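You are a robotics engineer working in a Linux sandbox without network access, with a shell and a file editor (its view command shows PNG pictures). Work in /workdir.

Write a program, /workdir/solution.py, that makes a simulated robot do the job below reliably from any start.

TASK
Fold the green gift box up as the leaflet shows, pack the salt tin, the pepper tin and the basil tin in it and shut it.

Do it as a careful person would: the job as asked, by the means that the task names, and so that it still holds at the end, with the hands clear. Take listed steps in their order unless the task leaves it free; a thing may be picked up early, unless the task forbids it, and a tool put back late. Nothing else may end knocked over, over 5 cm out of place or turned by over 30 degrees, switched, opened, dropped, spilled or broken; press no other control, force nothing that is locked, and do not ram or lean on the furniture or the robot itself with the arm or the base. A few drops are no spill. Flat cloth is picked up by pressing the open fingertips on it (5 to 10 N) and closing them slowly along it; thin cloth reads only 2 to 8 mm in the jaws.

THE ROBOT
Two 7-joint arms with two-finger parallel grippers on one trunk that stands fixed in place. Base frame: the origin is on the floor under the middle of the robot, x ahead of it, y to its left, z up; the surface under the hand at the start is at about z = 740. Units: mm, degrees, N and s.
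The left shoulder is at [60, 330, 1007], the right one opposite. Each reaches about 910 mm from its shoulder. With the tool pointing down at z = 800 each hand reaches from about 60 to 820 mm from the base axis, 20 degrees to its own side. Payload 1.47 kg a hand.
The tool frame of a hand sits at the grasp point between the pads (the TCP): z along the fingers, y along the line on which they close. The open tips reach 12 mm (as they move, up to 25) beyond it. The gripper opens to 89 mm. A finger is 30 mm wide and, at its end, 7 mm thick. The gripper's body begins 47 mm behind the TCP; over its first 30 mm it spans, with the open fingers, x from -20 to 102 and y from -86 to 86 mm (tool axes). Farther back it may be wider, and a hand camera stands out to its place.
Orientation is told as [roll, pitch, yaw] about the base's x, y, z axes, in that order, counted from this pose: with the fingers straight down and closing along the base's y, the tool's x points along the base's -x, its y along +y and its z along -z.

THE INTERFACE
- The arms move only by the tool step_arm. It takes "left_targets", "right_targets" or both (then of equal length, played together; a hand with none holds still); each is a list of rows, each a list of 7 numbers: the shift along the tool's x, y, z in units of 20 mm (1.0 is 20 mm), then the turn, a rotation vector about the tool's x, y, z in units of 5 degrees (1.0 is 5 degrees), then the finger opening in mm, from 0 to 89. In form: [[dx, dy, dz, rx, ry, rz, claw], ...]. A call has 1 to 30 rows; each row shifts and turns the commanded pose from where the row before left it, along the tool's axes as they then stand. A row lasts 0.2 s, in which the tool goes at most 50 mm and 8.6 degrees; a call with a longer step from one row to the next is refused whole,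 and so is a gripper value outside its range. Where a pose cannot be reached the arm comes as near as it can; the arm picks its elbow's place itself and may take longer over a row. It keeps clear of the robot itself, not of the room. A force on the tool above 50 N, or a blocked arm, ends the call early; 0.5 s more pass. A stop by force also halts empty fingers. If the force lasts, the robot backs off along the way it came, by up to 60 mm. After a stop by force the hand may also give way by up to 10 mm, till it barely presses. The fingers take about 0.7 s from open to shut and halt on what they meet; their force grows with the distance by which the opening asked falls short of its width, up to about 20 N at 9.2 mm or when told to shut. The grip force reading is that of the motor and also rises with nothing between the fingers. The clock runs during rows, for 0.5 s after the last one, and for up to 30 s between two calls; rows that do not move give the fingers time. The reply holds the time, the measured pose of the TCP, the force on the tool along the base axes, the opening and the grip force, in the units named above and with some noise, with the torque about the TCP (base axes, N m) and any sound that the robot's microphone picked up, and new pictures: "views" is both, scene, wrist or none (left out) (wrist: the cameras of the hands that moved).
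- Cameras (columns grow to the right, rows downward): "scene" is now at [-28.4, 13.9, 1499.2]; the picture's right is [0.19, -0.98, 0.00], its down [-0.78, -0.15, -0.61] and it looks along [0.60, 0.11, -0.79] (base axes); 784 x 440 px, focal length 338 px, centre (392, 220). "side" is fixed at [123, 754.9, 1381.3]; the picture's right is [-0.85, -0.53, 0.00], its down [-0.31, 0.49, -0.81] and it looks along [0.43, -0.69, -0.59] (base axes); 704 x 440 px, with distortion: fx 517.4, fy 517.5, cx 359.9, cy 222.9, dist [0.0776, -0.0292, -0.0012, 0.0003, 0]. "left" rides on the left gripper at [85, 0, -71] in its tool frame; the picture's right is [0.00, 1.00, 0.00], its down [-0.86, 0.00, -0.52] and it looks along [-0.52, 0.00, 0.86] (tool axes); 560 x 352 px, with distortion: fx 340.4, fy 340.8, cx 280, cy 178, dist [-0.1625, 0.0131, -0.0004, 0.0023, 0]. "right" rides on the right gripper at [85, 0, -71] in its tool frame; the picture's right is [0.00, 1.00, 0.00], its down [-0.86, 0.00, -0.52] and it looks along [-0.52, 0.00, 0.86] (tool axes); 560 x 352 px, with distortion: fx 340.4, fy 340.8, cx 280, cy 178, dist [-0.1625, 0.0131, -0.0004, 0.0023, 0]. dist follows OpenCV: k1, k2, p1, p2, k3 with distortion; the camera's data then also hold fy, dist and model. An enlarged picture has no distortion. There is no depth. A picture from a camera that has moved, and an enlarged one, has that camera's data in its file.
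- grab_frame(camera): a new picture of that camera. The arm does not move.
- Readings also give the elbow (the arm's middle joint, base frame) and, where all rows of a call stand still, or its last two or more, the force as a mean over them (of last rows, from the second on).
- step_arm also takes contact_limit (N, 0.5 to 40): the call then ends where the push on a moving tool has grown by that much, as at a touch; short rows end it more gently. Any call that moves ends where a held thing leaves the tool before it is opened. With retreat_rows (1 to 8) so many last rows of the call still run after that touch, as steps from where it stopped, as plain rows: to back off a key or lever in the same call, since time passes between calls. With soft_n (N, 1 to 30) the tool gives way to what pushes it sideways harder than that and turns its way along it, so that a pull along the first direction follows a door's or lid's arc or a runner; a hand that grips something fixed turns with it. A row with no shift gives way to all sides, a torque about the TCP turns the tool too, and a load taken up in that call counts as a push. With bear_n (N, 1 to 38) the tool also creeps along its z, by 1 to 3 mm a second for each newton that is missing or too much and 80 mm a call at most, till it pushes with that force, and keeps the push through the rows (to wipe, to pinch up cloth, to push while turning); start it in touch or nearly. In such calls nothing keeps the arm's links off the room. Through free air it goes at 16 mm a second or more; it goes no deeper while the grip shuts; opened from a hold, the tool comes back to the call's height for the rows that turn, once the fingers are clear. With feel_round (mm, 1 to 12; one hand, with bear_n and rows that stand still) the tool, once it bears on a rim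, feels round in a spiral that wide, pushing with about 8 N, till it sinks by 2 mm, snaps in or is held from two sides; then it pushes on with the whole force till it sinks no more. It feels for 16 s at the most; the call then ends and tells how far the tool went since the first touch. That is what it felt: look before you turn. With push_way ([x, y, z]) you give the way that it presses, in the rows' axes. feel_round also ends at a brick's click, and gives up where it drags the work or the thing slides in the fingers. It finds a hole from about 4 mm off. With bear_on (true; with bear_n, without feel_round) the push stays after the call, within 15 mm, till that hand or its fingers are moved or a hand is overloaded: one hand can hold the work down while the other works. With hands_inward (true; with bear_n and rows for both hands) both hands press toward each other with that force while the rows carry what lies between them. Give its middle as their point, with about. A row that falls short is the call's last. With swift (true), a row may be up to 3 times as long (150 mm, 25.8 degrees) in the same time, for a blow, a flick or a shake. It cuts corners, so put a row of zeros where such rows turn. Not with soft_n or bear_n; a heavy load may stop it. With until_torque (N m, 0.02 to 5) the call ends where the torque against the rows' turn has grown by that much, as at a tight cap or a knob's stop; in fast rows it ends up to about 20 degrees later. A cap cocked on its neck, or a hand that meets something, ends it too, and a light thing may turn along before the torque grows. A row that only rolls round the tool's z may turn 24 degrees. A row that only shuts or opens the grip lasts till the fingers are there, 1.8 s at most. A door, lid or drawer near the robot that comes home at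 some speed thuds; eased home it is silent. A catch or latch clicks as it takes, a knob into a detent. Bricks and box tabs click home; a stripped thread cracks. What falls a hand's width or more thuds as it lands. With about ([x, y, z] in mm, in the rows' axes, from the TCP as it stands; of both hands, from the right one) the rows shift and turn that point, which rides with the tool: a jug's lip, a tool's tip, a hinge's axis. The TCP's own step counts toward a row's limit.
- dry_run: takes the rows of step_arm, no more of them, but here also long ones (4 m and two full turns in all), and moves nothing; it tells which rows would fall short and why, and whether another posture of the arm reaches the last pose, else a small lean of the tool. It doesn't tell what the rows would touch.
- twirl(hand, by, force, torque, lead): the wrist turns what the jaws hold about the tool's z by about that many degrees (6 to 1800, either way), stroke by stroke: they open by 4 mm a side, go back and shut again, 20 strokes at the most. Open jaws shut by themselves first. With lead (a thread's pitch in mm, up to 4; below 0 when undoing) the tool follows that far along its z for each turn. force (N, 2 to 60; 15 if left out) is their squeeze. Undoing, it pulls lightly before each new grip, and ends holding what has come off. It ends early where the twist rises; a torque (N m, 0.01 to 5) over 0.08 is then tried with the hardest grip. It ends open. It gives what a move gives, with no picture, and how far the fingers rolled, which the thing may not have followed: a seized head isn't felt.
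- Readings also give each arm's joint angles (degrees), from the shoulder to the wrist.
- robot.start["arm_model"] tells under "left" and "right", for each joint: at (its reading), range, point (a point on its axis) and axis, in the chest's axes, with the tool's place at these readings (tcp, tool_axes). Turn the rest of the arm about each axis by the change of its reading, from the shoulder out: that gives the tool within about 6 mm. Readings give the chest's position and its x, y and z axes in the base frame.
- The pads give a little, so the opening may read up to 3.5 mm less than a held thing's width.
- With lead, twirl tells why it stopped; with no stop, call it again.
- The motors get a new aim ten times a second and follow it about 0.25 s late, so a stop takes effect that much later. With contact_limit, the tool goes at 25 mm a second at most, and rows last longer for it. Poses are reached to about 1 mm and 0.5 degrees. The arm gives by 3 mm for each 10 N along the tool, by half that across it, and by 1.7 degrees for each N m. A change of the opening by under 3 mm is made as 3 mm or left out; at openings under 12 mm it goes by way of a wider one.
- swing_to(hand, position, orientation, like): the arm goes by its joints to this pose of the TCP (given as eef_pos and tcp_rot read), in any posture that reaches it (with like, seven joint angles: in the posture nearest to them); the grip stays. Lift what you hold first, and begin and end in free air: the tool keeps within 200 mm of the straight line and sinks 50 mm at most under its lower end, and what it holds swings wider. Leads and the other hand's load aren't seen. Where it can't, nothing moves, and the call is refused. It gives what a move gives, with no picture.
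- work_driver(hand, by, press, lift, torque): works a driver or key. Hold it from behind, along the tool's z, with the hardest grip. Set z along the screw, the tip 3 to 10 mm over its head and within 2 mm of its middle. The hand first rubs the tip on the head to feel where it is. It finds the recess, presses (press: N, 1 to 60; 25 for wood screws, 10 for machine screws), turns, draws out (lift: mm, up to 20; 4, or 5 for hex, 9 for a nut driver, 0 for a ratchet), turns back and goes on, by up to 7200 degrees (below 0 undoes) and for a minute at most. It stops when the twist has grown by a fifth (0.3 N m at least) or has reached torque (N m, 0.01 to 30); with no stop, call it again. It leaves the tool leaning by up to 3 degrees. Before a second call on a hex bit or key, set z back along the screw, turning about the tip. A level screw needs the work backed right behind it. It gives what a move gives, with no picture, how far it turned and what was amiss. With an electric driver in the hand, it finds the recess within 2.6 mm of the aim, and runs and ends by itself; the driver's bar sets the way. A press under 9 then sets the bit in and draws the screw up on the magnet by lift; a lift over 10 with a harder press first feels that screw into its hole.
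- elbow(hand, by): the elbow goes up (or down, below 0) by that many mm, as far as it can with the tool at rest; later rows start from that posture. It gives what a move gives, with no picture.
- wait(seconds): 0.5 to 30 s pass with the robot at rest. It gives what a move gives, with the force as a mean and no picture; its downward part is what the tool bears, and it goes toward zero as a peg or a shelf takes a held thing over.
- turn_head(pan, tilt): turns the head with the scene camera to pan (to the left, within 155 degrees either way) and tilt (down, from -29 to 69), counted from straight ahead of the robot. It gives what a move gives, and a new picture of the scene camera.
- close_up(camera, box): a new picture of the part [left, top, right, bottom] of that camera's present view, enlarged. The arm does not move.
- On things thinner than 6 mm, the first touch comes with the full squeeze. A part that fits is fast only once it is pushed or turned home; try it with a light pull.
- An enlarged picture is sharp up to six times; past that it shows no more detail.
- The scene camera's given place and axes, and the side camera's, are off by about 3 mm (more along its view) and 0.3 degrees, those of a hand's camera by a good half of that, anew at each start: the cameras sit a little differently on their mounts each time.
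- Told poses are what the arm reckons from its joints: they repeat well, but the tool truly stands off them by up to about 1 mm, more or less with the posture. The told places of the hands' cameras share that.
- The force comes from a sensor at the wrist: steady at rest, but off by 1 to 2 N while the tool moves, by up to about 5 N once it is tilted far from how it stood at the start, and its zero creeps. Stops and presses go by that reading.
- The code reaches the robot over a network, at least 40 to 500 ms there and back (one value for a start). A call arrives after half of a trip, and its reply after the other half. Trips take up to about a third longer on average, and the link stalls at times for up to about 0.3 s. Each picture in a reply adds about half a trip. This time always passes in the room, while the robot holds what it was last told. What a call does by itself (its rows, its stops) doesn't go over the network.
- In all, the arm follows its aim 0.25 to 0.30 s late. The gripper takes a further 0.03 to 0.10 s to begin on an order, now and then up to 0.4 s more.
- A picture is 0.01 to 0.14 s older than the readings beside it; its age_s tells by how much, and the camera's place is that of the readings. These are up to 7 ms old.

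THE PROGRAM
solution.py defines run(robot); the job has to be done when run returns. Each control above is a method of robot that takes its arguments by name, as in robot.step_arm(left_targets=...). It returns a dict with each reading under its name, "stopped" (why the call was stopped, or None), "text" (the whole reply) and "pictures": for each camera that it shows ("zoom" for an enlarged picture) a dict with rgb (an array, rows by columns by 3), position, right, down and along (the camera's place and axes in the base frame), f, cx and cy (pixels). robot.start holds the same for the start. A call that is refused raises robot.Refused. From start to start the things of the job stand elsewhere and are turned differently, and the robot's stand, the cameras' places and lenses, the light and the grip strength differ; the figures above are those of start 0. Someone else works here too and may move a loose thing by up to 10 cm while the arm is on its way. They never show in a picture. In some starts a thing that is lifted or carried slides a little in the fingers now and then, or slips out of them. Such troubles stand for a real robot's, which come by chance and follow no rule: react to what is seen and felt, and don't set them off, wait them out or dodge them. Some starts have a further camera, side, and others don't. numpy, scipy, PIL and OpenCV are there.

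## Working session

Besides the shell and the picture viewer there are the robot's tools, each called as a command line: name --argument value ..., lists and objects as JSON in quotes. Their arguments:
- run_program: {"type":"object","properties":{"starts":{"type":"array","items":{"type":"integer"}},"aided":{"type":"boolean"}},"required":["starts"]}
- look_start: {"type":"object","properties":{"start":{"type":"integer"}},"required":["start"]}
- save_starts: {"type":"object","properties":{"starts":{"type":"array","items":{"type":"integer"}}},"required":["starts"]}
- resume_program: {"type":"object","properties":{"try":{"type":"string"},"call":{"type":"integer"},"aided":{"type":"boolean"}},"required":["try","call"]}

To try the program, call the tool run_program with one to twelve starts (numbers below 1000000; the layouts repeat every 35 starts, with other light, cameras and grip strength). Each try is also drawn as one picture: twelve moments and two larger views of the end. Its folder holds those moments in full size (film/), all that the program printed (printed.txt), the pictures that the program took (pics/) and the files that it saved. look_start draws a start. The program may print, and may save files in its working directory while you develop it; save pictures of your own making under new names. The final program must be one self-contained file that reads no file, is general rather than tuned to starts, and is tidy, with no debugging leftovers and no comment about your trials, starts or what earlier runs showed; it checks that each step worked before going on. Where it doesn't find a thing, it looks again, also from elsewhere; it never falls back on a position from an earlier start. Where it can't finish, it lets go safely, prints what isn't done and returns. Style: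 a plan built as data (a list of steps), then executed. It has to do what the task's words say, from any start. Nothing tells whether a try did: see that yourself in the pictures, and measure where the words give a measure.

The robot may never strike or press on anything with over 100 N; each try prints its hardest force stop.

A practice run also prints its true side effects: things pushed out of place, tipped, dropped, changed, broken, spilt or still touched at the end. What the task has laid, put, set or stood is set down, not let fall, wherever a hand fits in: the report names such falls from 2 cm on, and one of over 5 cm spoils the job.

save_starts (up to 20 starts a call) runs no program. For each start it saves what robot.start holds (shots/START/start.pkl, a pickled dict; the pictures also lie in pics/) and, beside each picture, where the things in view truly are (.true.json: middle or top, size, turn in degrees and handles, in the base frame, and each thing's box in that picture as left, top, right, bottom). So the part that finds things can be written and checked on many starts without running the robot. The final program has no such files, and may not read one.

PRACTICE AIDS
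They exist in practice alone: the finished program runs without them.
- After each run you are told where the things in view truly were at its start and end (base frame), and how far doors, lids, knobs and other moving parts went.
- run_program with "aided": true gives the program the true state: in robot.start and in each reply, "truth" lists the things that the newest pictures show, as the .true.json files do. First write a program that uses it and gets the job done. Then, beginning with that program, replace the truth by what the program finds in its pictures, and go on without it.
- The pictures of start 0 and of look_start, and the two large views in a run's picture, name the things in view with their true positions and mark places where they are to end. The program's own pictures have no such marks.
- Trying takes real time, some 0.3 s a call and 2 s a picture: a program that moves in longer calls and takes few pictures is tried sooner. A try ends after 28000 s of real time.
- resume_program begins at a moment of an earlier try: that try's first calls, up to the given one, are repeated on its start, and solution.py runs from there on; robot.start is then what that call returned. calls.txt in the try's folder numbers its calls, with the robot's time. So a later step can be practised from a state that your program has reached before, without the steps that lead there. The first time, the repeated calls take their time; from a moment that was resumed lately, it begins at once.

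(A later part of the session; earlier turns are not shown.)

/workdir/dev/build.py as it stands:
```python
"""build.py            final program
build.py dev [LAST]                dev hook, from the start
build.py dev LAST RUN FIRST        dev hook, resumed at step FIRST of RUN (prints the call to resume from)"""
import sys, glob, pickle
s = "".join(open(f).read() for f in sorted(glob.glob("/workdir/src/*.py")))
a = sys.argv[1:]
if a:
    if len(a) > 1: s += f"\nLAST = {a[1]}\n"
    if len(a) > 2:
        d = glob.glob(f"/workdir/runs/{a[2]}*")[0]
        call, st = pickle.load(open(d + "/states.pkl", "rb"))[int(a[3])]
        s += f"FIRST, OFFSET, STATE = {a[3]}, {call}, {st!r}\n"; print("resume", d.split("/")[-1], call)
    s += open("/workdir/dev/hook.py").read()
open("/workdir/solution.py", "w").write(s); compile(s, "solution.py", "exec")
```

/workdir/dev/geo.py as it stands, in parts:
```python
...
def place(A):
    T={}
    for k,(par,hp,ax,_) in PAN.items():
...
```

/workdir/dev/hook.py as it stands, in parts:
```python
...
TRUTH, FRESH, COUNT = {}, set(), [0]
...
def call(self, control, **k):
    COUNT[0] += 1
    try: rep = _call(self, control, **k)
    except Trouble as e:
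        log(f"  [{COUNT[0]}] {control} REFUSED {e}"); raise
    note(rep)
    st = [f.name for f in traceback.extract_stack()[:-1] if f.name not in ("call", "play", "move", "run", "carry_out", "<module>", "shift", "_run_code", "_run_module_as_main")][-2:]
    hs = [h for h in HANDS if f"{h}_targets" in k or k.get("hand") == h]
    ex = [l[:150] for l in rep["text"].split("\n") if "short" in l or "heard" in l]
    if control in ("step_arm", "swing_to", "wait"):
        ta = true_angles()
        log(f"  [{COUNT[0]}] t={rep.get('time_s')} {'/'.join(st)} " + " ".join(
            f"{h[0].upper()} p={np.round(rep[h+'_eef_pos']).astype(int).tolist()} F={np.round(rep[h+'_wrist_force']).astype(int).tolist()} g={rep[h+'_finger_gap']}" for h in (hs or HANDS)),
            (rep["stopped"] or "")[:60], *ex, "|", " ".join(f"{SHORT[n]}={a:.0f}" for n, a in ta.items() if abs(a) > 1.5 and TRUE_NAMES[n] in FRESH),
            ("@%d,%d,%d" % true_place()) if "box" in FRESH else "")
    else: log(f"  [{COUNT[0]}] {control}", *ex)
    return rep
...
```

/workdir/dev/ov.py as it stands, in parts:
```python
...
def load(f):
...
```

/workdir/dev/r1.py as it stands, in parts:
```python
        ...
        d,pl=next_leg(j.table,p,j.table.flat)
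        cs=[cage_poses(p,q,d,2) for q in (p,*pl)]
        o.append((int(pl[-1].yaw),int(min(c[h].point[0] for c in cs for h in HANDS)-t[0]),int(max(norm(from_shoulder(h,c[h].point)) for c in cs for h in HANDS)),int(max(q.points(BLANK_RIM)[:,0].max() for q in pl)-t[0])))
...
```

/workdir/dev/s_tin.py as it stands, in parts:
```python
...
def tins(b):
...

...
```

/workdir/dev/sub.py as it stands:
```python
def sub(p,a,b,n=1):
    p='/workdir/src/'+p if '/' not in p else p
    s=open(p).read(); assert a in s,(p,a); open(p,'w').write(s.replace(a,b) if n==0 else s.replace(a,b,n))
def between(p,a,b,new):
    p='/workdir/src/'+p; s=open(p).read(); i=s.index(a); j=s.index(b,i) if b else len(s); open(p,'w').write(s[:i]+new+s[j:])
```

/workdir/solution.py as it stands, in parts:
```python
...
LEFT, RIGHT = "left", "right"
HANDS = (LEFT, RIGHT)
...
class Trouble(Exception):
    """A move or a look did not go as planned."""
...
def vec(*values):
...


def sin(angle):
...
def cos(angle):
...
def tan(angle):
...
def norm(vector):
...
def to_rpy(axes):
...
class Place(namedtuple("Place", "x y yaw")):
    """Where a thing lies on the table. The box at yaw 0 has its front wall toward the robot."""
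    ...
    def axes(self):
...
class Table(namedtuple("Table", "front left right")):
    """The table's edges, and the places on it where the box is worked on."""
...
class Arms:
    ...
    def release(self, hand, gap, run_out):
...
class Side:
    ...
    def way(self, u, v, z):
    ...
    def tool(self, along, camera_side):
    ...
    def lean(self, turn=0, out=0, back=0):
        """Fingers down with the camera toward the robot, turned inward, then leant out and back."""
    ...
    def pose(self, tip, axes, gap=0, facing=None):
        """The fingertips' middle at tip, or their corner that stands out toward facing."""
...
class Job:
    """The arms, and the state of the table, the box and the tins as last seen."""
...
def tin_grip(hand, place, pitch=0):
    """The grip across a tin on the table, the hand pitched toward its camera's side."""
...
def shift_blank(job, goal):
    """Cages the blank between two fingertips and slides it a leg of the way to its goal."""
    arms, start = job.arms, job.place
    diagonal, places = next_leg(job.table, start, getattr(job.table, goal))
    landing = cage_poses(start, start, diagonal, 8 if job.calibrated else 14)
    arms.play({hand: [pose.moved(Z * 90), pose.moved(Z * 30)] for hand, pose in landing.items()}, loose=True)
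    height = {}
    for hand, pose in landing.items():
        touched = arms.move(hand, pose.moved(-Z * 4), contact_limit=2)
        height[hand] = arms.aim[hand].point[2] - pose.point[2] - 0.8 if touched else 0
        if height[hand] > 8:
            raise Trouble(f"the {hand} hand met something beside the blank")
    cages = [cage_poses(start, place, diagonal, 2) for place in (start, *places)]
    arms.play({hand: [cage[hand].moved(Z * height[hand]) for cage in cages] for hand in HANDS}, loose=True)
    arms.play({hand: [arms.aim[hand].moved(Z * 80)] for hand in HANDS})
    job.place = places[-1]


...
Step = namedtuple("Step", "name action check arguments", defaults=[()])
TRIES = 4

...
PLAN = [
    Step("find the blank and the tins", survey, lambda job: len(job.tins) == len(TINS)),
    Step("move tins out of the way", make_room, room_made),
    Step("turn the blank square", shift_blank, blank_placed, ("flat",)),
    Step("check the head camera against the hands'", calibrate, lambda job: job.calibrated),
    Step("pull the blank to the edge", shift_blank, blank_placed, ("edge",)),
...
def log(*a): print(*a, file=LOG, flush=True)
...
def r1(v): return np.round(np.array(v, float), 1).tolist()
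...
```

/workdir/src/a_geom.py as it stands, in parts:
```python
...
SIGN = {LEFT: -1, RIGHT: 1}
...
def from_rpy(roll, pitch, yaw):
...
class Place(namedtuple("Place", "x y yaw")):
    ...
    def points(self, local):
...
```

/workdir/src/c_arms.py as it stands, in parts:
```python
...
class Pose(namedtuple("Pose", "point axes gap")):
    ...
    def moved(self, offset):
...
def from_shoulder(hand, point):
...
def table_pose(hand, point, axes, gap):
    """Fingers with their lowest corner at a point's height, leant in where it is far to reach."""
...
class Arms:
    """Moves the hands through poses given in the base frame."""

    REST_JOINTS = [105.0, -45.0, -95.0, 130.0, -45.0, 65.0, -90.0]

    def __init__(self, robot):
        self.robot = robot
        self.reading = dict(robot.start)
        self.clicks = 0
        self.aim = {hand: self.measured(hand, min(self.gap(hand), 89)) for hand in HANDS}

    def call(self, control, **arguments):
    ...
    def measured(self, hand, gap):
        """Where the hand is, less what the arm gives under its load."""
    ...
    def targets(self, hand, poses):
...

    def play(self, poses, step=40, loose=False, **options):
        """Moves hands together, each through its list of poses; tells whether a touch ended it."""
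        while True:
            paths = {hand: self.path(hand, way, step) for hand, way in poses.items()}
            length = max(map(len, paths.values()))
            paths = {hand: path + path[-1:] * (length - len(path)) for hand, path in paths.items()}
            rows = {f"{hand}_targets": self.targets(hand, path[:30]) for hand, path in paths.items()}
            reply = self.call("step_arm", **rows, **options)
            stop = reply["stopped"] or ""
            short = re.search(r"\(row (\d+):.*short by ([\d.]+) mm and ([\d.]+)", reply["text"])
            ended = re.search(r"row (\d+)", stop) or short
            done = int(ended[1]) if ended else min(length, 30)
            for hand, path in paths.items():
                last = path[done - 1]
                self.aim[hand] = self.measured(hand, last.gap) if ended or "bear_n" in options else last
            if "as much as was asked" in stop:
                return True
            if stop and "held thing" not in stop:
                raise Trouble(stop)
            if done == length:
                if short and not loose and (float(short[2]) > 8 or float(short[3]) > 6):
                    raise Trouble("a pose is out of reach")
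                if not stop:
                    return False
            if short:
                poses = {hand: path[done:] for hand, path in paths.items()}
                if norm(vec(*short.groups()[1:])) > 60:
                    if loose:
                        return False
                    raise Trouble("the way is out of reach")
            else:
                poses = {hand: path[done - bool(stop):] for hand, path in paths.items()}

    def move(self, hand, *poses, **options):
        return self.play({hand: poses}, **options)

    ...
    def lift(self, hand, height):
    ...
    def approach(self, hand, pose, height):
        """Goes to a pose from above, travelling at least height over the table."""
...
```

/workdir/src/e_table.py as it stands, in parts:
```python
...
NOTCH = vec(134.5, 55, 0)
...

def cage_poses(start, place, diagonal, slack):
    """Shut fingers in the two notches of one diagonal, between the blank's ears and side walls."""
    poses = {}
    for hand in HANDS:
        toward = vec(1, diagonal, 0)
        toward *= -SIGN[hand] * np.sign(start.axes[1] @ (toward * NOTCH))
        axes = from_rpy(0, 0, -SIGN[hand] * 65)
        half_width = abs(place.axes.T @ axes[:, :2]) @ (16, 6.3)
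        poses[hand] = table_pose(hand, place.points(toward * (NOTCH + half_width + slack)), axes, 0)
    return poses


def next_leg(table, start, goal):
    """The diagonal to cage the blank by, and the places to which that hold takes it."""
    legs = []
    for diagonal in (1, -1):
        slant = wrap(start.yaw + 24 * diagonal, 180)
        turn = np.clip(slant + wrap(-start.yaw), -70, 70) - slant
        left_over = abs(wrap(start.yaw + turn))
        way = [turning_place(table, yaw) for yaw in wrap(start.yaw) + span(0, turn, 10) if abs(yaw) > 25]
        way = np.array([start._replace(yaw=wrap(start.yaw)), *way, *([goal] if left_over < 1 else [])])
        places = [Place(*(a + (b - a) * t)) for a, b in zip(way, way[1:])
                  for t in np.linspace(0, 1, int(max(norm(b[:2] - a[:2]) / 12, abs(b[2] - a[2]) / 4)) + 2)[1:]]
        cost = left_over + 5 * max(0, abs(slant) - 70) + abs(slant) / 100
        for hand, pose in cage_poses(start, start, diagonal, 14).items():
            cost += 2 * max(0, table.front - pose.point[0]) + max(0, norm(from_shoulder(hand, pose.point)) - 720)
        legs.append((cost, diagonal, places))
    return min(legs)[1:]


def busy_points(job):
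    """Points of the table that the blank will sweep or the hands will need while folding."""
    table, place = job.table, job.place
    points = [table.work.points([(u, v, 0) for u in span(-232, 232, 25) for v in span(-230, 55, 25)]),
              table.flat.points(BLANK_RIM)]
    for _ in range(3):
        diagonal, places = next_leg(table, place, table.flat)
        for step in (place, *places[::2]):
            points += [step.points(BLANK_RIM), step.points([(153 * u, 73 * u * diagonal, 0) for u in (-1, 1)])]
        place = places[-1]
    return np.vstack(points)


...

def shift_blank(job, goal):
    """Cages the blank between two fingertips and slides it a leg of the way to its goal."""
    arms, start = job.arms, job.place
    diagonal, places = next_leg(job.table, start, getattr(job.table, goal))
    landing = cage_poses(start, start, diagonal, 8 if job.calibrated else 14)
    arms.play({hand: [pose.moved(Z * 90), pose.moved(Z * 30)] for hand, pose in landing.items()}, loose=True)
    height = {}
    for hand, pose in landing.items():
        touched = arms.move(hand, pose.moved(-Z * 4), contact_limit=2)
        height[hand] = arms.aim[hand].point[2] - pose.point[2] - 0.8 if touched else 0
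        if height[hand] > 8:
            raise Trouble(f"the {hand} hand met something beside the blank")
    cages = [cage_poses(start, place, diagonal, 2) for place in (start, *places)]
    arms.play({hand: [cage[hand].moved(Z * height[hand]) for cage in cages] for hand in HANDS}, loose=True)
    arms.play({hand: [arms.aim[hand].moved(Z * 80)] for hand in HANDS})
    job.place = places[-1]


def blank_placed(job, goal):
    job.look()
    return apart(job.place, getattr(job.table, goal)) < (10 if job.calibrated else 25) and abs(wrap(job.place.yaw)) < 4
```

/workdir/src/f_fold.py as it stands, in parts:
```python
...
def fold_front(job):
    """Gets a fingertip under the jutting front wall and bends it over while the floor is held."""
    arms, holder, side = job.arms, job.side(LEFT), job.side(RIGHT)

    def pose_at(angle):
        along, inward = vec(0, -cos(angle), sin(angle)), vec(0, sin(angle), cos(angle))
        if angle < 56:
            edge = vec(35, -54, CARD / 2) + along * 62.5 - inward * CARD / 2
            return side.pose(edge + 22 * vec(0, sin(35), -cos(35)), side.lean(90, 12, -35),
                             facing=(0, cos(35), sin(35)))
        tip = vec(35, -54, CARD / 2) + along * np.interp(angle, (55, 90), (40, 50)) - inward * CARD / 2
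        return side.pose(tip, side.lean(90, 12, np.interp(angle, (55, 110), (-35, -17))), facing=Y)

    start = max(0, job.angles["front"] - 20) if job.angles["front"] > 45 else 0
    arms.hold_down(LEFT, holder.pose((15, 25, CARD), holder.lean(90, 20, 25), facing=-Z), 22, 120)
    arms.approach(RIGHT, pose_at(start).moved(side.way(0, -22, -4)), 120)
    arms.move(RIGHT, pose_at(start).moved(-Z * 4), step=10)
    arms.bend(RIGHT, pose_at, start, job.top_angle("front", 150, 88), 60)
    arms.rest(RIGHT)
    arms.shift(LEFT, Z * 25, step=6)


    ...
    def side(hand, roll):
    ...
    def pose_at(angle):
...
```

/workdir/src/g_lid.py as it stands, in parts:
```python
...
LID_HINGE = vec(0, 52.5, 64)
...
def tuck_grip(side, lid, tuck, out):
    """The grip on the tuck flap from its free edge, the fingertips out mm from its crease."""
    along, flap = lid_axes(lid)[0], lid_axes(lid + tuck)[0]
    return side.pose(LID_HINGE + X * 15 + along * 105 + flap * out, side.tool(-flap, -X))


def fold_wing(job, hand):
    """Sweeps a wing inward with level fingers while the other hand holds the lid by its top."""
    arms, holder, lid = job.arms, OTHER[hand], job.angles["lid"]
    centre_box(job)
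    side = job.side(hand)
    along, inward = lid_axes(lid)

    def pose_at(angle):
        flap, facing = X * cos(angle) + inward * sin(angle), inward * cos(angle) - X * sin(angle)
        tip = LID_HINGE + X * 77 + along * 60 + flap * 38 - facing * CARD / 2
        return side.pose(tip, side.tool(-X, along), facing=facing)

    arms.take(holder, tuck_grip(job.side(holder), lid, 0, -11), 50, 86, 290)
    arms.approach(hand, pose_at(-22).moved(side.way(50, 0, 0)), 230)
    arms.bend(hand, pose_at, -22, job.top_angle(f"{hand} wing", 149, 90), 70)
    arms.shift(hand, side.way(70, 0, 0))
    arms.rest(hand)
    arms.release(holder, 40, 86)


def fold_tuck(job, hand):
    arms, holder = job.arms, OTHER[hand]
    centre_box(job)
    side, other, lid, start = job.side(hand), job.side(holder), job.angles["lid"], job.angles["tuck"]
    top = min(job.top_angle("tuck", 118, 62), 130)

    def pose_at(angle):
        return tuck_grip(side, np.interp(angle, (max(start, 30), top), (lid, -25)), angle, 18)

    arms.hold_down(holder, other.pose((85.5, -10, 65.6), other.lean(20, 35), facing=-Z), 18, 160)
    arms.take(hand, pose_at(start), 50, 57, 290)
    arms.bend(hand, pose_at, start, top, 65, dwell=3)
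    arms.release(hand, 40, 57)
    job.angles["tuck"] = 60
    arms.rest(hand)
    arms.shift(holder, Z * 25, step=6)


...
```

```bash
cd /workdir && python3 - <<'EOF'
exec(open('/workdir/dev/sub.py').read())
between('c_arms.py','    def play(','    def move(','''    def play(self, poses, step=40, loose=False, **options):
        """Moves hands together, each through its list of poses; tells whether a touch ended it.

        A call that falls a little short of a row is taken up again, a few times at most.
        """
        for _ in range(6):
            paths = {hand: self.path(hand, way, step) for hand, way in poses.items()}
            length = max(map(len, paths.values()))
            paths = {hand: path + path[-1:] * (length - len(path)) for hand, path in paths.items()}
            rows = {f"{hand}_targets": self.targets(hand, path[:30]) for hand, path in paths.items()}
            reply = self.call("step_arm", **rows, **options)
            stop = reply["stopped"] or ""
            short = re.search(r"\\(row (\\d+):.*short by ([\\d.]+) mm and ([\\d.]+)", reply["text"])
            ended = re.search(r"row (\\d+)", stop) or short
            done = int(ended[1]) if ended else min(length, 30)
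            for hand, path in paths.items():
                last = path[done - 1]
                self.aim[hand] = self.measured(hand, last.gap) if ended or "bear_n" in options else last
            if "as much as was asked" in stop:
                return True
            if stop and "held thing" not in stop:
                raise Trouble(stop)
            if done == length and not stop:
                if not short or max(float(short[2]), float(short[3])) < 8:
                    return False
                break
            poses = {hand: path[done - bool(stop):] for hand, path in paths.items()}
        if not loose:
            raise Trouble("a pose is out of reach")
        return False

''')
sub('c_arms.py','[105.0, -45.0, -95.0, 130.0, -45.0, 65.0, -90.0]','[-75.0, 45.0, 85.0, 130.0, -45.0, 65.0, -90.0]')
sub('dev/hook.py','''    COUNT[0] += 1
''','''    COUNT[0] += 1
    if COUNT[0] > globals().get("MAX_CALLS", 1100) or (self.reading.get("time_s") or 0) > 2000: raise SystemExit("dev limit")
''')
sub('dev/hook.py','''g={rep[h+'_finger_gap']}" for h''','''g={rep[h+'_finger_gap']}" + (f" q={np.round(rep[h+'_joint angles']).astype(int).tolist()}" if hs else "") for h''')
sub('dev/hook.py','''ex = [l[:150] for l''','''ex = [l[max(0, l.find("(row")):][:110] for l''')
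EOF
cat > dev/reach.py <<'EOF'


# ---- dry-run every step's hand paths from the rest posture
class Rec(Arms):
    def __init__(s, real):
        s.real = real; s.aim = dict(real.aim); s.clicks = 0; s.segs = []; s.cur = {h: [] for h in HANDS}
    def play(s, poses, **k):
        for h, w in poses.items():
            s.cur[h] += list(w); s.aim[h] = w[-1]
        s.clicks += 1
        return k.get("contact_limit") in (2, 3)
    def wait(s, t): pass
    def check_hold(s, *a): pass
    def reaches(s, *a): return True
    def rest(s, *hands):
        for h in hands:
            if s.cur[h]:
                s.lift(h, 280); s.segs.append((h, s.cur[h] + [s.real.aim[h]]))
            s.cur[h] = []; s.aim[h] = s.real.aim[h]
def thin(P, n=30):
    P = list(P)
    while len(P) > n:
        def cost(i):
            a, b, c = P[i - 1], P[i], P[i + 1]
            d = lambda x, y: norm(x.point - y.point) + 200 * norm(Rotation.from_matrix(x.axes.T @ y.axes).as_rotvec())
            return d(a, b) + d(b, c) - 0.9 * d(a, c)
        del P[min(range(1, len(P) - 1), key=cost)]
    return P
def run(robot):
    real = Arms(robot); real.rest(*HANDS); print([np.round(real.reading[h + "_joint angles"]).astype(int).tolist() for h in HANDS])
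    for table in TABLES:
        table = Table(*table); print("TABLE", tuple(table))
        job = Job(robot); job.table = table; job.look = lambda *a: None; job.find_tins = lambda *a: None
        A = job.angles; after = {5: {"front": 88}, 6: {"back": 80, "lid": 7}, 11: {"lid": -16}}
        for n, step in enumerate(PLAN):
            if n < 5: continue
            job.arms = Rec(real); job.place = table.edge if n in (5, 6) else table.flat if n == 7 else table.work
            if n in (16, 17, 18):
                job.tins[step.arguments[0]] = Place(500, 300 if n == 16 else -300, 0)
                globals()["pick_tin"] = lambda job, hand, tin, pitch=0: job.arms.approach(hand, tin_grip(hand, job.tins[tin], pitch).moved(Z * 35), 200)
            step.action(job, *step.arguments); job.arms.rest(*HANDS); A.update(after.get(n, {}))
            if n in (16, 17, 18): job.packed.append(step.arguments[0])
            for h, P in job.arms.segs:
                P = thin(P)
                try: t = real.call("dry_run", **{f"{h}_targets": real.targets(h, P)})["text"]
                except Trouble as e: t = "short " + str(e)
                if "short" in t:
                    m = re.search(r"row (\d+)", t); i = int(m[1]) - 1 if m else 0
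                    print(n, h, len(P), np.round(P[i].point).astype(int).tolist(), np.round(to_rpy(P[i].axes)).astype(int).tolist(), t.replace("\n", " ")[:230])
EOF
python3 dev/build.py && echo 'TABLES=[(283,500,-288),(388,290,-502)]' >> solution.py && cat dev/reach.py >> solution.py && python3 - <<'EOF'
# offline smoke test with a fake robot
import pickle,numpy as np
exec(open('/workdir/solution.py').read())
class R:
    class Refused(Exception): pass
    start=pickle.load(open('/workdir/shots/2/start.pkl','rb')); n=0
    def __getattr__(s,k):
        def f(**a): R.n+=1; return {'text':'ok','stopped':None}
        return f
run(R()); print(R.n)
EOF
```

```text
[[40, -12, -13, 117, -3, 75, -152], [80, -30, -49, 125, -23, 77, -139]]
TABLE (283, 500, -288)
TABLE (388, 290, -502)
58
```

run_program --starts '[2]' --aided true

```text
start 2: the program ran to its end; ended at 27 s after 58 calls; force stops 0; side effects: none; picture: runs/063_start2/film.png
truly, at the start (base frame, mm): green gift box middle [588.0, 30.0, 741.0], turned -173.0 degrees; salt tin middle [536.0, 240.0, 749.0], turned -74.0 degrees; green gift box inside top [589.0, 26.0, 743.0], turned -173.0 degrees; pepper tin middle [542.0, -304.0, 749.0], turned 0.0 degrees; basil tin middle [553.0, -385.0, 749.0], turned 28.0 degrees; green gift box right lid wing middle [509.0, -151.0, 741.0], turned to 0.0 degrees (shut 90.0, open 0.0); green gift box right front ear middle [470.0, 100.0, 741.0], turned to -0.0 degrees (shut 90.0, open 0.0); green gift box right back ear middle [490.0, -67.0, 741.0], turned to 0.0 degrees (shut 90.0, open 0.0); green gift box right outer wall middle [469.0, 15.0, 741.0], turned to -0.0 degrees (shut 90.0, open 0.0); green gift box right wall top middle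 [434.0, 11.0, 741.0], turned to 0.0 degrees (shut 90.0, open 0.0); green gift box front wall middle [578.0, 114.0, 741.0], turned to 0.0 degrees (shut 90.0, open 0.0); green gift box right inner wall middle [400.0, 7.0, 741.0], turned to 0.0 degrees (shut 90.0, open 0.0); green gift box lid middle [609.0, -139.0, 741.0], turned to -0.0 degrees (shut 90.0, open 0.0); green gift box tuck flap middle [619.0, -218.0, 741.0], turned to -0.0 degrees (shut 90.0, open 0.0); green gift box back wall middle [599.0, -55.0, 741.0], turned to -0.0 degrees (shut 90.0, open 0.0); green gift box left front ear middle [686.0, 126.0, 741.0], turned to -0.0 degrees (shut 90.0, open 0.0)
truly, at the end (base frame, mm): green gift box middle [588.0, 30.0, 741.0], turned -173.0 degrees; salt tin middle [536.0, 240.0, 749.0], turned -74.0 degrees; green gift box inside top [589.0, 26.0, 743.0], turned -173.0 degrees; pepper tin middle [542.0, -304.0, 749.0], turned 0.0 degrees; basil tin middle [553.0, -385.0, 749.0], turned 28.0 degrees; green gift box right lid wing middle [509.0, -151.0, 741.0], turned to 0.0 degrees (shut 90.0, open 0.0); green gift box tuck flap middle [619.0, -218.0, 741.0], turned to -0.0 degrees (shut 90.0, open 0.0); green gift box right front ear middle [470.0, 100.0, 741.0], turned to -0.0 degrees (shut 90.0, open 0.0); green gift box lid middle [609.0, -139.0, 741.0], turned to -0.0 degrees (shut 90.0, open 0.0); green gift box front wall middle [578.0, 114.0, 741.0], turned to 0.0 degrees (shut 90.0, open 0.0); green gift box right back ear middle [490.0, -67.0, 741.0], turned to 0.0 degrees (shut 90.0, open 0.0); green gift box back wall middle [599.0, -55.0, 741.0], turned to -0.0 degrees (shut 90.0, open 0.0); green gift box left front ear middle [686.0, 126.0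, 741.0], turned to -0.0 degrees (shut 90.0, open 0.0); green gift box right outer wall middle [469.0, 15.0, 741.0], turned to -0.0 degrees (shut 90.0, open 0.0); green gift box right wall top middle [434.0, 11.0, 741.0], turned to 0.0 degrees (shut 90.0, open 0.0); green gift box right inner wall middle [400.0, 7.0, 741.0], turned to 0.0 degrees (shut 90.0, open 0.0)
truly, parts that move: green gift box right lid wing turns from 90 (shut) to 0 (open) degrees: 0 at the start, 0 to 0 on the way, 0 at the end; green gift box right front ear turns from 90 (shut) to 0 (open) degrees: -0 at the start, -0 to -0 on the way, -0 at the end; green gift box right back ear turns from 90 (shut) to 0 (open) degrees: 0 at the start, 0 to 0 on the way, 0 at the end; green gift box right outer wall turns from 90 (shut) to 0 (open) degrees: -0 at the start, -0 to -0 on the way, -0 at the end; green gift box right wall top turns from 90 (shut) to 0 (open) degrees: 0 at the start, 0 to 0 on the way, 0 at the end; green gift box front wall turns from 90 (shut) to 0 (open) degrees: 0 at the start, 0 to 0 on the way, 0 at the end; green gift box right inner wall turns from 90 (shut) to 0 (open) degrees: 0 at the start, 0 to 0 on the way, 0 at the end; green gift box lid turns from 90 (shut) to 0 (open) degrees: -0 at the start, -0 to -0 on the way, -0 at the end
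[[-107, 42, 124, 125, -34, 84, -101], [-107, 43, 124, 125, -34, 84, -100]]
TABLE (283, 500, -288)
5 right 30 [220, 7, 733] [35, 10, -87] right hand would fall short: row 2, 3, 4 (row 2: the arm would meet the robot's body; short by 32.0 mm and 0.0 degrees; another posture of the arm reaches the last pose)
14 right 13 [599, 38, 1030] [-16, 0, -90] right hand would fall short: row 2, 3, 4, 11, 12, 13 (row 2: the arm is stretched; short by 54.0 mm and 6.0 degrees; another posture of the arm reaches the last pose)
15 right 30 [599, 38, 1030] [-16, 0, -90] right hand would fall short: row 2, 3, 4 (row 2: the arm is stretched; short by 54.0 mm and 6.0 degrees; another posture of the arm reaches the last pose)
TABLE (388, 290, -502)
13 left 13 [599, -38, 1030] [16, 0, 90] left hand would fall short: row 2, 3, 4, 11, 12 (row 2: the arm is stretched; short by 54.0 mm and 6.0 degrees; another posture of the arm reaches the last pose)
```

```bash
cd /workdir && python3 - <<'EOF'
exec(open('/workdir/dev/sub.py').read())
sub('f_fold.py','''            return side.pose(edge + 22 * vec(0, sin(35), -cos(35)), side.lean(90, 12, -35),
                             facing=(0, cos(35), sin(35)))''','''            return side.pose(edge + 24 * vec(0, sin(25), -cos(25)), side.lean(90, 12, -25),
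                             facing=(0, cos(25), sin(25)))''')
sub('f_fold.py','''    arms.approach(RIGHT, pose_at(start).moved(side.way(0, -22, -4)), 120)
    arms.move(RIGHT, pose_at(start).moved(-Z * 4), step=10)''','''    arms.approach(RIGHT, pose_at(start).moved(side.way(0, -18, -9)), 60)
    arms.move(RIGHT, pose_at(start).moved(-Z * 9), step=10)''')
sub('g_lid.py','side.pose(LID_HINGE + X * 15 + along * 105 + flap * out, side.tool(-flap, -X))','side.pose(LID_HINGE + X * 25 + along * 105 + flap * out, side.tool(-flap - X * tan(22), -X))')
sub('g_lid.py','lid, 0, -11), 50, 86, 290)','lid, 0, -6), 50, 82, 0)')
sub('g_lid.py','arms.release(holder, 40, 86)','arms.release(holder, 40, 82)')
sub('g_lid.py','angle, 18)','angle, 20)')
sub('g_lid.py','50, 57, 290)','50, 55, 250)')
sub('g_lid.py','arms.release(hand, 40, 57)','arms.release(hand, 40, 55)')
EOF
python3 dev/build.py dev 2 061 2 && python3 - <<'EOF'
exec(open('/workdir/dev/sub.py').read())
sub('/workdir/solution.py','''    arms.play({hand: [cage[hand].moved(Z * height[hand]) for cage in cages] for hand in HANDS}, loose=True)
''','''    for i in range(0, len(cages), 3):
        arms.play({hand: [cage[hand].moved(Z * height[hand]) for cage in cages[i:i+3]] for hand in HANDS}, loose=True)
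        log("   want", r1((start, *places)[min(i+2, len(places))]), [r1(arms.reading[h+"_eef_pos"][2]) for h in HANDS], [r1(arms.aim[h].point[2]) for h in HANDS])
''')
sub('/workdir/solution.py','TRIES = 4','TRIES = 1')
EOF
```

```text
resume 061_start2 35
```

resume_program --try "061_start2" --call 35 --aided true

```text
start 2: the program ran to its end; ended at 82 s after 23 calls; force stops 0; side effects: none; picture: runs/064_start2/film.png
truly, at the start (base frame, mm): green gift box middle [588.0, 30.0, 741.0], turned -173.0 degrees; salt tin middle [536.0, 240.0, 749.0], turned -74.0 degrees; green gift box inside top [589.0, 26.0, 743.0], turned -173.0 degrees; pepper tin middle [542.0, -304.0, 749.0], turned 0.0 degrees; basil tin middle [553.0, -385.0, 749.0], turned 28.0 degrees; green gift box right lid wing middle [509.0, -151.0, 741.0], turned to 0.0 degrees (shut 90.0, open 0.0); green gift box right front ear middle [470.0, 100.0, 741.0], turned to -0.0 degrees (shut 90.0, open 0.0); green gift box right back ear middle [490.0, -67.0, 741.0], turned to 0.0 degrees (shut 90.0, open 0.0); green gift box right outer wall middle [469.0, 15.0, 741.0], turned to -0.0 degrees (shut 90.0, open 0.0); green gift box right wall top middle [434.0, 11.0, 741.0], turned to 0.0 degrees (shut 90.0, open 0.0); green gift box front wall middle [578.0, 114.0, 741.0], turned to 0.0 degrees (shut 90.0, open 0.0); green gift box right inner wall middle [400.0, 7.0, 741.0], turned to 0.0 degrees (shut 90.0, open 0.0); green gift box lid middle [609.0, -139.0, 741.0], turned to -0.0 degrees (shut 90.0, open 0.0); green gift box tuck flap middle [619.0, -218.0, 741.0], turned to -0.0 degrees (shut 90.0, open 0.0); green gift box back wall middle [599.0, -55.0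, 741.0], turned to -0.0 degrees (shut 90.0, open 0.0); green gift box left front ear middle [686.0, 126.0, 741.0], turned to -0.0 degrees (shut 90.0, open 0.0)
truly, at the end (base frame, mm): green gift box middle [489.0, -51.0, 742.0], turned -92.0 degrees; salt tin middle [536.0, 240.0, 749.0], turned -74.0 degrees; green gift box inside top [493.0, -51.0, 743.0], turned -92.0 degrees; pepper tin middle [463.0, -332.0, 749.0], turned 0.0 degrees; basil tin middle [553.0, -385.0, 749.0], turned 28.0 degrees; green gift box right inner wall middle [483.0, -240.0, 742.0], turned to 0.0 degrees (shut 90.0, open 0.0); green gift box right wall top middle [484.0, -206.0, 742.0], turned to 0.0 degrees (shut 90.0, open 0.0); green gift box right outer wall middle [485.0, -171.0, 742.0], turned to -0.0 degrees (shut 90.0, open 0.0); green gift box right front ear middle [401.0, -156.0, 742.0], turned to 0.0 degrees (shut 90.0, open 0.0); green gift box left inner wall middle [496.0, 138.0, 742.0], turned to -0.0 degrees (shut 90.0, open 0.0); green gift box right back ear middle [570.0, -163.0, 742.0], turned to 0.2 degrees (shut 90.0, open 0.0); green gift box left wall top middle [495.0, 104.0, 742.0], turned to 0.0 degrees (shut 90.0, open 0.0); green gift box left outer wall middle [494.0, 69.0, 742.0], turned to -0.0 degrees (shut 90.0, open 0.0); green gift box left front ear middle [409.0, 61.0, 742.0], turned to 0.1 degrees (shut 90.0, open 0.0); green gift box right lid wing middle [655.0, -157.0, 742.0], turned to 0.0 degrees (shut 90.0, open 0.0); green gift box front wall middle [404.0, -48.0, 742.0], turned to -0.0 degrees (shut 90.0, open 0.0)
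truly, parts that move: green gift box right lid wing turns from 90 (shut) to 0 (open) degrees: 0 at the start, 0 to 0 on the way, 0 at the end; green gift box right front ear turns from 90 (shut) to 0 (open) degrees: -0 at the start, -0 to -0 on the way, 0 at the end; green gift box right back ear turns from 90 (shut) to 0 (open) degrees: 0 at the start, 0 to 0.2 on the way, 0.2 at the end; green gift box right outer wall turns from 90 (shut) to 0 (open) degrees: -0 at the start, -0 to -0 on the way, -0 at the end; green gift box right wall top turns from 90 (shut) to 0 (open) degrees: 0 at the start, 0 to 0.1 on the way, 0 at the end; green gift box front wall turns from 90 (shut) to 0 (open) degrees: 0 at the start, 0 to 0 on the way, -0 at the end; green gift box right inner wall turns from 90 (shut) to 0 (open) degrees: 0 at the start, 0 to 0 on the way, 0 at the end; green gift box lid turns from 90 (shut) to 0 (open) degrees: -0 at the start, -0 to -0 on the way, 0 at the end
ok 58
```

```bash
cd /workdir && sed 's/ q=[^]]*]//g; s/g=0.0//g; s/shift_blank//' runs/064_start2/trace.txt | cut -c1-150 | head -32
```

```text
  [1] grab_frame
STEP 2 turn the blank square (call 36) table=[337.0, 300.0, -502.0]
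  [37] t=42.9  L p=[738, 135, 796] F=[0, 0, 0]  R p=[441, -76, 794] F=[0, 0, 0]   |  @588,30,-83
  [38] t=45.2  L p=[736, 135, 765] F=[0, 0, 1]  stopped in row 1 (left hand): the force on the tool changed  |  @588,30,-83
  [39] t=47.5  R p=[442, -76, 765] F=[0, -1, 1]  stopped in row 1 (right hand): the force on the tool changed |  @588,30,-83
  [40] t=48.8  L p=[707, 113, 764] F=[1, 0, 1]  R p=[432, -71, 765] F=[1, 0, 2]   |  @570,21,-82
   want [567.9, 21.1, -82.8] [764.3, 764.8] [763.2, 763.7]
  [41] t=50.1  L p=[677, 102, 764] F=[2, 1, 3]  R p=[400, -83, 764] F=[1, 0, 3]   |  @542,8,-81
   want [537.0, 9.0, -82.8] [764.4, 764.5] [763.1, 763.7]
  [42] t=51.5  L p=[662, 121, 764] F=[3, 1, 2]  R p=[416, -105, 765] F=[-6, 0, 6]   |  @542,7,-72
   want [537.0, 7.1, -73.6] [764.5, 764.8] [763.1, 763.7]
  [43] t=52.8  L p=[645, 138, 764] F=[5, 4, 2]  R p=[436, -125, 765] F=[-7, -2, 8]   |  @545,7,-62
   want [537.0, 3.6, -64.4] [764.5, 764.6] [763.1, 763.7]
  [44] t=54.1  L p=[624, 147, 764] F=[4, 4, 3]  R p=[457, -147, 765] F=[-5, -2, 7]   |  @545,3,-53
   want [537.0, -1.2, -55.2] [764.5, 764.7] [763.1, 763.7]
  [45] t=55.4  L p=[601, 152, 764] F=[4, 4, 3]  R p=[480, -165, 765] F=[-4, -2, 6]   |  @544,-2,-44
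   want [537.0, -7.3, -46.0] [764.4, 764.6] [763.1, 763.7]
  [46] t=56.8  L p=[559, 148, 764] F=[2, 0, 3]  R p=[488, -179, 764] F=[-1, 1, 4]   |  @523,-17,-39
   want [519.7, -14.5, -36.8] [764.3, 764.5] [763.1, 763.7]
  [47] t=58.1  L p=[519, 143, 764] F=[2, 2, 3]  R p=[500, -191, 765] F=[-1, 1, 3]   |  @510,-25,-30
   want [505.4, -22.7, -27.6] [764.3, 764.6] [763.1, 763.7]
  [48] t=59.4  L p=[475, 130, 764] F=[0, 1, 4]  R p=[525, -202, 765] F=[-2, -1, 3]   |  @501,-37,-18
   want [497.5, -34.6, -15.8] [764.3, 764.7] [763.1, 763.7]
  [49] t=60.7  L p=[432, 112, 764] F=[2, 2, 4]  R p=[549, -205, 765] F=[-2, 0, 4]   |  @493,-47,-6
   want [489.6, -46.5, -3.9] [764.4, 764.8] [763.1, 763.7]
  [50] t=61.6  L p=[418, 103, 764] F=[1, 2, 4]  R p=[556, -205, 765] F=[-2, -1, 4]   |  @490,-51,-2
   want [487.0, -50.5, 0.0] [764.4, 764.6] [763.1, 763.7]
  [51] t=63.5  L p=[418, 103, 844] F=[0, 0, 0]  R p=[556, -204, 843] F=[0, 0, 0]   |  @489,-51,-2
  [52] t=66.0 rest/lift L p=[418, 103, 1020] F=[0, 0, 0]   |  @489,-51,-2
  [53] t=68.2 rest L p=[440, 341, 1020] F=[0, 0, 0]   |  @489,-51,-2
  [54] t=73.2 rest L p=[440, 340, 1019] F=[0, 0, 0]   |  @489,-51,-2
  [55] t=75.0 rest/lift R p=[556, -204, 1020] F=[0, 0, 0]   |  @489,-51,-2
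```

```bash
cd /workdir && python3 - <<'EOF'
exec(open('/workdir/dev/sub.py').read())
between('e_table.py','def cage_poses','def next_leg','''def cage_poses(hand, places, diagonal, slack):
    """Shut fingers in a notch between an ear and a side wall, going and turning with the blank."""
    toward = vec(1, diagonal, 0)
    toward *= -SIGN[hand] * np.sign(places[0].axes[1] @ (toward * NOTCH))
    turn = -SIGN[hand] * (places[-1].yaw - places[0].yaw)
    yaw = -SIGN[hand] * np.clip(65, -10 - min(turn, 0), 135 - max(turn, 0))
    axes = places[0].axes.T @ from_rpy(0, 0, yaw)
    spot = toward * (NOTCH + abs(axes[:, :2]) @ (16, 6.3) + slack)
    return [table_pose(hand, place.points(spot), place.axes @ axes, 0) for place in places]


''')
sub('e_table.py','''        places = [Place(*(a + (b - a) * t)) for a, b in zip(way, way[1:])
                  for t in np.linspace(0, 1, int(max(norm(b[:2] - a[:2]) / 12, abs(b[2] - a[2]) / 4)) + 2)[1:]]
''','''        places = [Place(*way[0])]
        for a, b in zip(way, way[1:]):
            count = int(max(norm(b[:2] - a[:2]) / 12, abs(b[2] - a[2]) / 4)) + 2
            places += [Place(*values) for values in np.linspace(a, b, count)[1:]]
''')
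sub('e_table.py','''        for hand, pose in cage_poses(start, start, diagonal, 14).items():
            cost += 2 * max(0, table.front - pose.point[0]) + max(0, norm(from_shoulder(hand, pose.point)) - 720)
''','''        for hand in HANDS:
            spot = cage_poses(hand, [start], diagonal, 14)[0].point
            cost += 2 * max(0, table.front - spot[0]) + max(0, norm(from_shoulder(hand, spot)) - 720)
''')
sub('e_table.py','for step in (place, *places[::2]):','for step in places[::2]:')
between('e_table.py','    arms, start = job.arms, job.place','def blank_placed','''    arms, slack = job.arms, 8 if job.calibrated else 14
    diagonal, places = next_leg(job.table, job.place, getattr(job.table, goal))
    ways = {hand: [cage_poses(hand, places, diagonal, (u, slack, 0))[0] for u in (slack, 2)]
            + cage_poses(hand, places, diagonal, 2) for hand in HANDS}
    arms.play({hand: [way[0].moved(Z * 90), way[0].moved(Z * 30)] for hand, way in ways.items()}, loose=True)
    for hand, way in ways.items():
        if arms.move(hand, way[0].moved(-Z * 4), contact_limit=2):
            height = arms.aim[hand].point[2] - way[0].point[2]
            if height > 8:
                raise Trouble(f"the {hand} hand met something beside the blank")
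            ways[hand] = [pose.moved(Z * (height - 0.8)) for pose in way]
    arms.play(ways, step=8, loose=True)
    arms.play({hand: [arms.aim[hand].moved(Z * 80)] for hand in HANDS}, loose=True)
    job.place = places[-1]


''')
sub('e_table.py','norm(b[:2] - a[:2]) / 12, abs(b[2] - a[2]) / 4','norm(b[:2] - a[:2]) / 12, abs(b[2] - a[2]) / 3')
sub('e_table.py','arms.play(ways, step=8, loose=True)','arms.play(ways, loose=True)')
EOF
python3 dev/build.py dev 7; sed -i 's/cs=\[cage_poses(p,q,d,2) for q in (p,\*pl)\]/cs=[dict(zip(HANDS,c)) for c in zip(*[cage_poses(h,pl,d,2) for h in HANDS])]/' dev/r1.py; python3 dev/r1.py | grep -c NONE;  python3 dev/r1.py | head -4
```

```text
0
0 130 [(86, 28, 732, 442), (0, 27, 688, 440)] [] 0.0
1 -7 [(0, 32, 605, 420)] [] 0.0
2 -83 [(0, 64, 700, 474)] [('pe', [465, -332], 29)] 0.1
3 -103 [(0, 28, 742, 445)] [('sa', [571, 272], 31)] 0.0
```

run_program --starts '[5,10]' --aided true

```text
start 5: the program ran to its end; ended at 374 s after 189 calls; force stops 0; side effects: none; picture: runs/065_start5/film.png
truly, at the start (base frame, mm): green gift box middle [469.0, -56.0, 741.0], turned -101.0 degrees; salt tin middle [376.0, 243.0, 749.0], turned -24.0 degrees; green gift box inside top [472.0, -57.0, 743.0], turned -101.0 degrees; pepper tin middle [341.0, -255.0, 749.0], turned 132.0 degrees; basil tin middle [599.0, -263.0, 749.0], turned 136.0 degrees; green gift box left inner wall middle [503.0, 129.0, 741.0], turned to 0.0 degrees (shut 90.0, open 0.0); green gift box left wall top middle [497.0, 96.0, 741.0], turned to 0.0 degrees (shut 90.0, open 0.0); green gift box left front ear middle [406.0, 66.0, 741.0], turned to -0.0 degrees (shut 90.0, open 0.0); green gift box left outer wall middle [491.0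, 62.0, 741.0], turned to -0.0 degrees (shut 90.0, open 0.0); green gift box left back ear middle [571.0, 35.0, 741.0], turned to 0.0 degrees (shut 90.0, open 0.0); green gift box front wall middle [385.0, -41.0, 741.0], turned to 0.0 degrees (shut 90.0, open 0.0); green gift box back wall middle [553.0, -72.0, 741.0], turned to -0.0 degrees (shut 90.0, open 0.0); green gift box right inner wall middle [434.0, -242.0, 741.0], turned to 0.0 degrees (shut 90.0, open 0.0); green gift box right wall top middle [440.0, -209.0, 741.0], turned to 0.0 degrees (shut 90.0, open 0.0); green gift box left lid wing middle [654.0, 11.0, 741.0], turned to 0.0 degrees (shut 90.0, open 0.0); green gift box right outer wall middle [446.0, -174.0, 741.0], turned to -0.0 degrees (shut 90.0, open 0.0)
truly, at the end (base frame, mm): green gift box middle [439.0, -295.0, 789.0], turned -90.0 degrees; salt tin middle [366.0, 282.0, 749.0], turned 0.0 degrees; green gift box inside top [442.0, -295.0, 787.0], turned -90.0 degrees; pepper tin middle [307.0, -383.0, 749.0], turned 179.0 degrees; basil tin middle [599.0, -263.0, 749.0], turned 136.0 degrees; green gift box front wall middle [438.0, -295.0, 855.0], turned to 81.9 degrees (shut 90.0, open 0.0); green gift box right front ear middle [434.0, -404.0, 858.0], turned to -9.5 degrees (shut 90.0, open 0.0); green gift box left front ear middle [436.0, -187.0, 858.0], turned to -8.8 degrees (shut 90.0, open 0.0); green gift box right outer wall middle [438.0, -415.0, 789.0], turned to 0.4 degrees (shut 90.0, open 0.0); green gift box right wall top middle [438.0, -450.0, 790.0], turned to -0.0 degrees (shut 90.0, open 0.0); green gift box right inner wall middle [438.0, -485.0, 790.0], turned to 0.0 degrees (shut 90.0, open 0.0); green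 gift box back wall middle [496.0, -296.0, 746.0], turned to 69.6 degrees (shut 90.0, open 0.0); green gift box left outer wall middle [440.0, -175.0, 790.0], turned to 0.5 degrees (shut 90.0, open 0.0); green gift box right back ear middle [493.0, -405.0, 746.0], turned to -0.9 degrees (shut 90.0, open 0.0); green gift box lid middle [577.0, -297.0, 764.0], turned to 7.1 degrees (shut 90.0, open 0.0); green gift box right lid wing middle [577.0, -397.0, 764.0], turned to -0.4 degrees (shut 90.0, open 0.0)
truly, parts that move: green gift box left inner wall turns from 90 (shut) to 0 (open) degrees: 0 at the start, 0 to 6.9 on the way, 0.8 at the end; green gift box left wall top turns from 90 (shut) to 0 (open) degrees: 0 at the start, 0 to 7.7 on the way, 7.6 at the end; green gift box left front ear turns from 90 (shut) to 0 (open) degrees: -0 at the start, -26.2 to 1.2 on the way, -8.8 at the end; green gift box left outer wall turns from 90 (shut) to 0 (open) degrees: -0 at the start, -0 to 11.5 on the way, 0.5 at the end; green gift box left back ear turns from 90 (shut) to 0 (open) degrees: 0 at the start, 0 to 1.4 on the way, 1.4 at the end; green gift box front wall turns from 90 (shut) to 0 (open) degrees: 0 at the start, 0 to 145.9 on the way, 81.9 at the end; green gift box back wall turns from 90 (shut) to 0 (open) degrees: -0 at the start, -0.1 to 137.3 on the way, 69.6 at the end; green gift box right inner wall turns from 90 (shut) to 0 (open) degrees: 0 at the start, -0.1 to 0.2 on the way, 0 at the end
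Trouble in 'fold the back wall up': stopped in row 11 (right hand): the arm was blocked (forearm on something outside); the commanded pose is now the measured one
Trouble in 'fold the back wall up': stopped in row 23 (right hand): the arm was blocked (forearm on something outside); the commanded pose is now the measured one
Trouble in 'fold the back wall up': stopped in row 20 (right hand): the arm was blocked (forearm on something outside); the commanded pose is now the measured one
Could not check 'fold the back wall up': stopped in row 2 (right hand): the arm was blocked (hand on something outside); the commanded pose is now the measured one
Trouble in 'fold the back wall up': the right hand has no proper hold
Could not check 'fold the back wall up': the box is not seen as expected
Not done: 6 fold the back wall up

start 10: the program ran to its end; ended at 263 s after 146 calls; force stops 0; side effects: gift box flap is still touched; picture: runs/065_start10/film.png
truly, at the start (base frame, mm): green gift box middle [628.0, 2.0, 741.0], turned 54.0 degrees; salt tin middle [501.0, 272.0, 749.0], turned -4.0 degrees; green gift box inside top [625.0, 4.0, 743.0], turned 54.0 degrees; pepper tin middle [535.0, -314.0, 749.0], turned 77.0 degrees; basil tin middle [739.0, -298.0, 749.0], turned 158.0 degrees; green gift box tuck flap middle [427.0, 149.0, 741.0], turned to -0.0 degrees (shut 90.0, open 0.0); green gift box lid middle [491.0, 102.0, 741.0], turned to -0.0 degrees (shut 90.0, open 0.0); green gift box right lid wing middle [551.0, 183.0, 741.0], turned to 0.0 degrees (shut 90.0, open 0.0); green gift box left lid wing middle [432.0, 21.0, 741.0], turned to 0.0 degrees (shut 90.0, open 0.0); green gift box back wall middle [559.0, 52.0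, 741.0], turned to -0.0 degrees (shut 90.0, open 0.0); green gift box right back ear middle [625.0, 139.0, 741.0], turned to 0.0 degrees (shut 90.0, open 0.0); green gift box left back ear middle [496.0, -36.0, 741.0], turned to 0.0 degrees (shut 90.0, open 0.0); green gift box left inner wall middle [516.0, -151.0, 741.0], turned to 0.0 degrees (shut 90.0, open 0.0); green gift box right outer wall middle [699.0, 98.0, 741.0], turned to -0.0 degrees (shut 90.0, open 0.0); green gift box left wall top middle [536.0, -123.0, 741.0], turned to 0.0 degrees (shut 90.0, open 0.0); green gift box left outer wall middle [557.0, -95.0, 741.0], turned to -0.0 degrees (shut 90.0, open 0.0)
truly, at the end (base frame, mm): green gift box middle [214.0, 85.0, 101.0], turned -97.0 degrees; salt tin middle [501.0, 272.0, 749.0], turned -4.0 degrees; green gift box inside top [211.0, 85.0, 104.0], turned -97.0 degrees; pepper tin middle [535.0, -314.0, 749.0], turned 77.0 degrees; basil tin middle [739.0, -298.0, 749.0], turned 158.0 degrees
truly, parts that move: green gift box tuck flap turns from 90 (shut) to 0 (open) degrees: -0 at the start, -0 to -0 on the way, 0 at the end; green gift box lid turns from 90 (shut) to 0 (open) degrees: -0 at the start, -0 to 0.7 on the way, 0 at the end; green gift box right lid wing turns from 90 (shut) to 0 (open) degrees: 0 at the start, 0 to 0 on the way, 0 at the end; green gift box left lid wing turns from 90 (shut) to 0 (open) degrees: 0 at the start, 0 to 0 on the way, 0 at the end; green gift box back wall turns from 90 (shut) to 0 (open) degrees: -0 at the start, -1.6 to -0 on the way, -1.3 at the end; green gift box right back ear turns from 90 (shut) to 0 (open) degrees: 0 at the start, 0 to 0 on the way, 0 at the end; green gift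 box left back ear turns from 90 (shut) to 0 (open) degrees: 0 at the start, -0.1 to 0.1 on the way, 0.1 at the end; green gift box left inner wall turns from 90 (shut) to 0 (open) degrees: 0 at the start, 0 to 0 on the way, 0 at the end
Trouble in 'fold the front wall up': the left hand found nothing to hold down
Could not check 'fold the front wall up': the box is not seen as expected
Trouble in 'fold the front wall up': a pose is out of reach
Could not check 'fold the front wall up': the box is not seen as expected
Trouble in 'fold the front wall up': a pose is out of reach
Could not check 'fold the front wall up': the box is not seen as expected
Not done: 5 fold the front wall up
```

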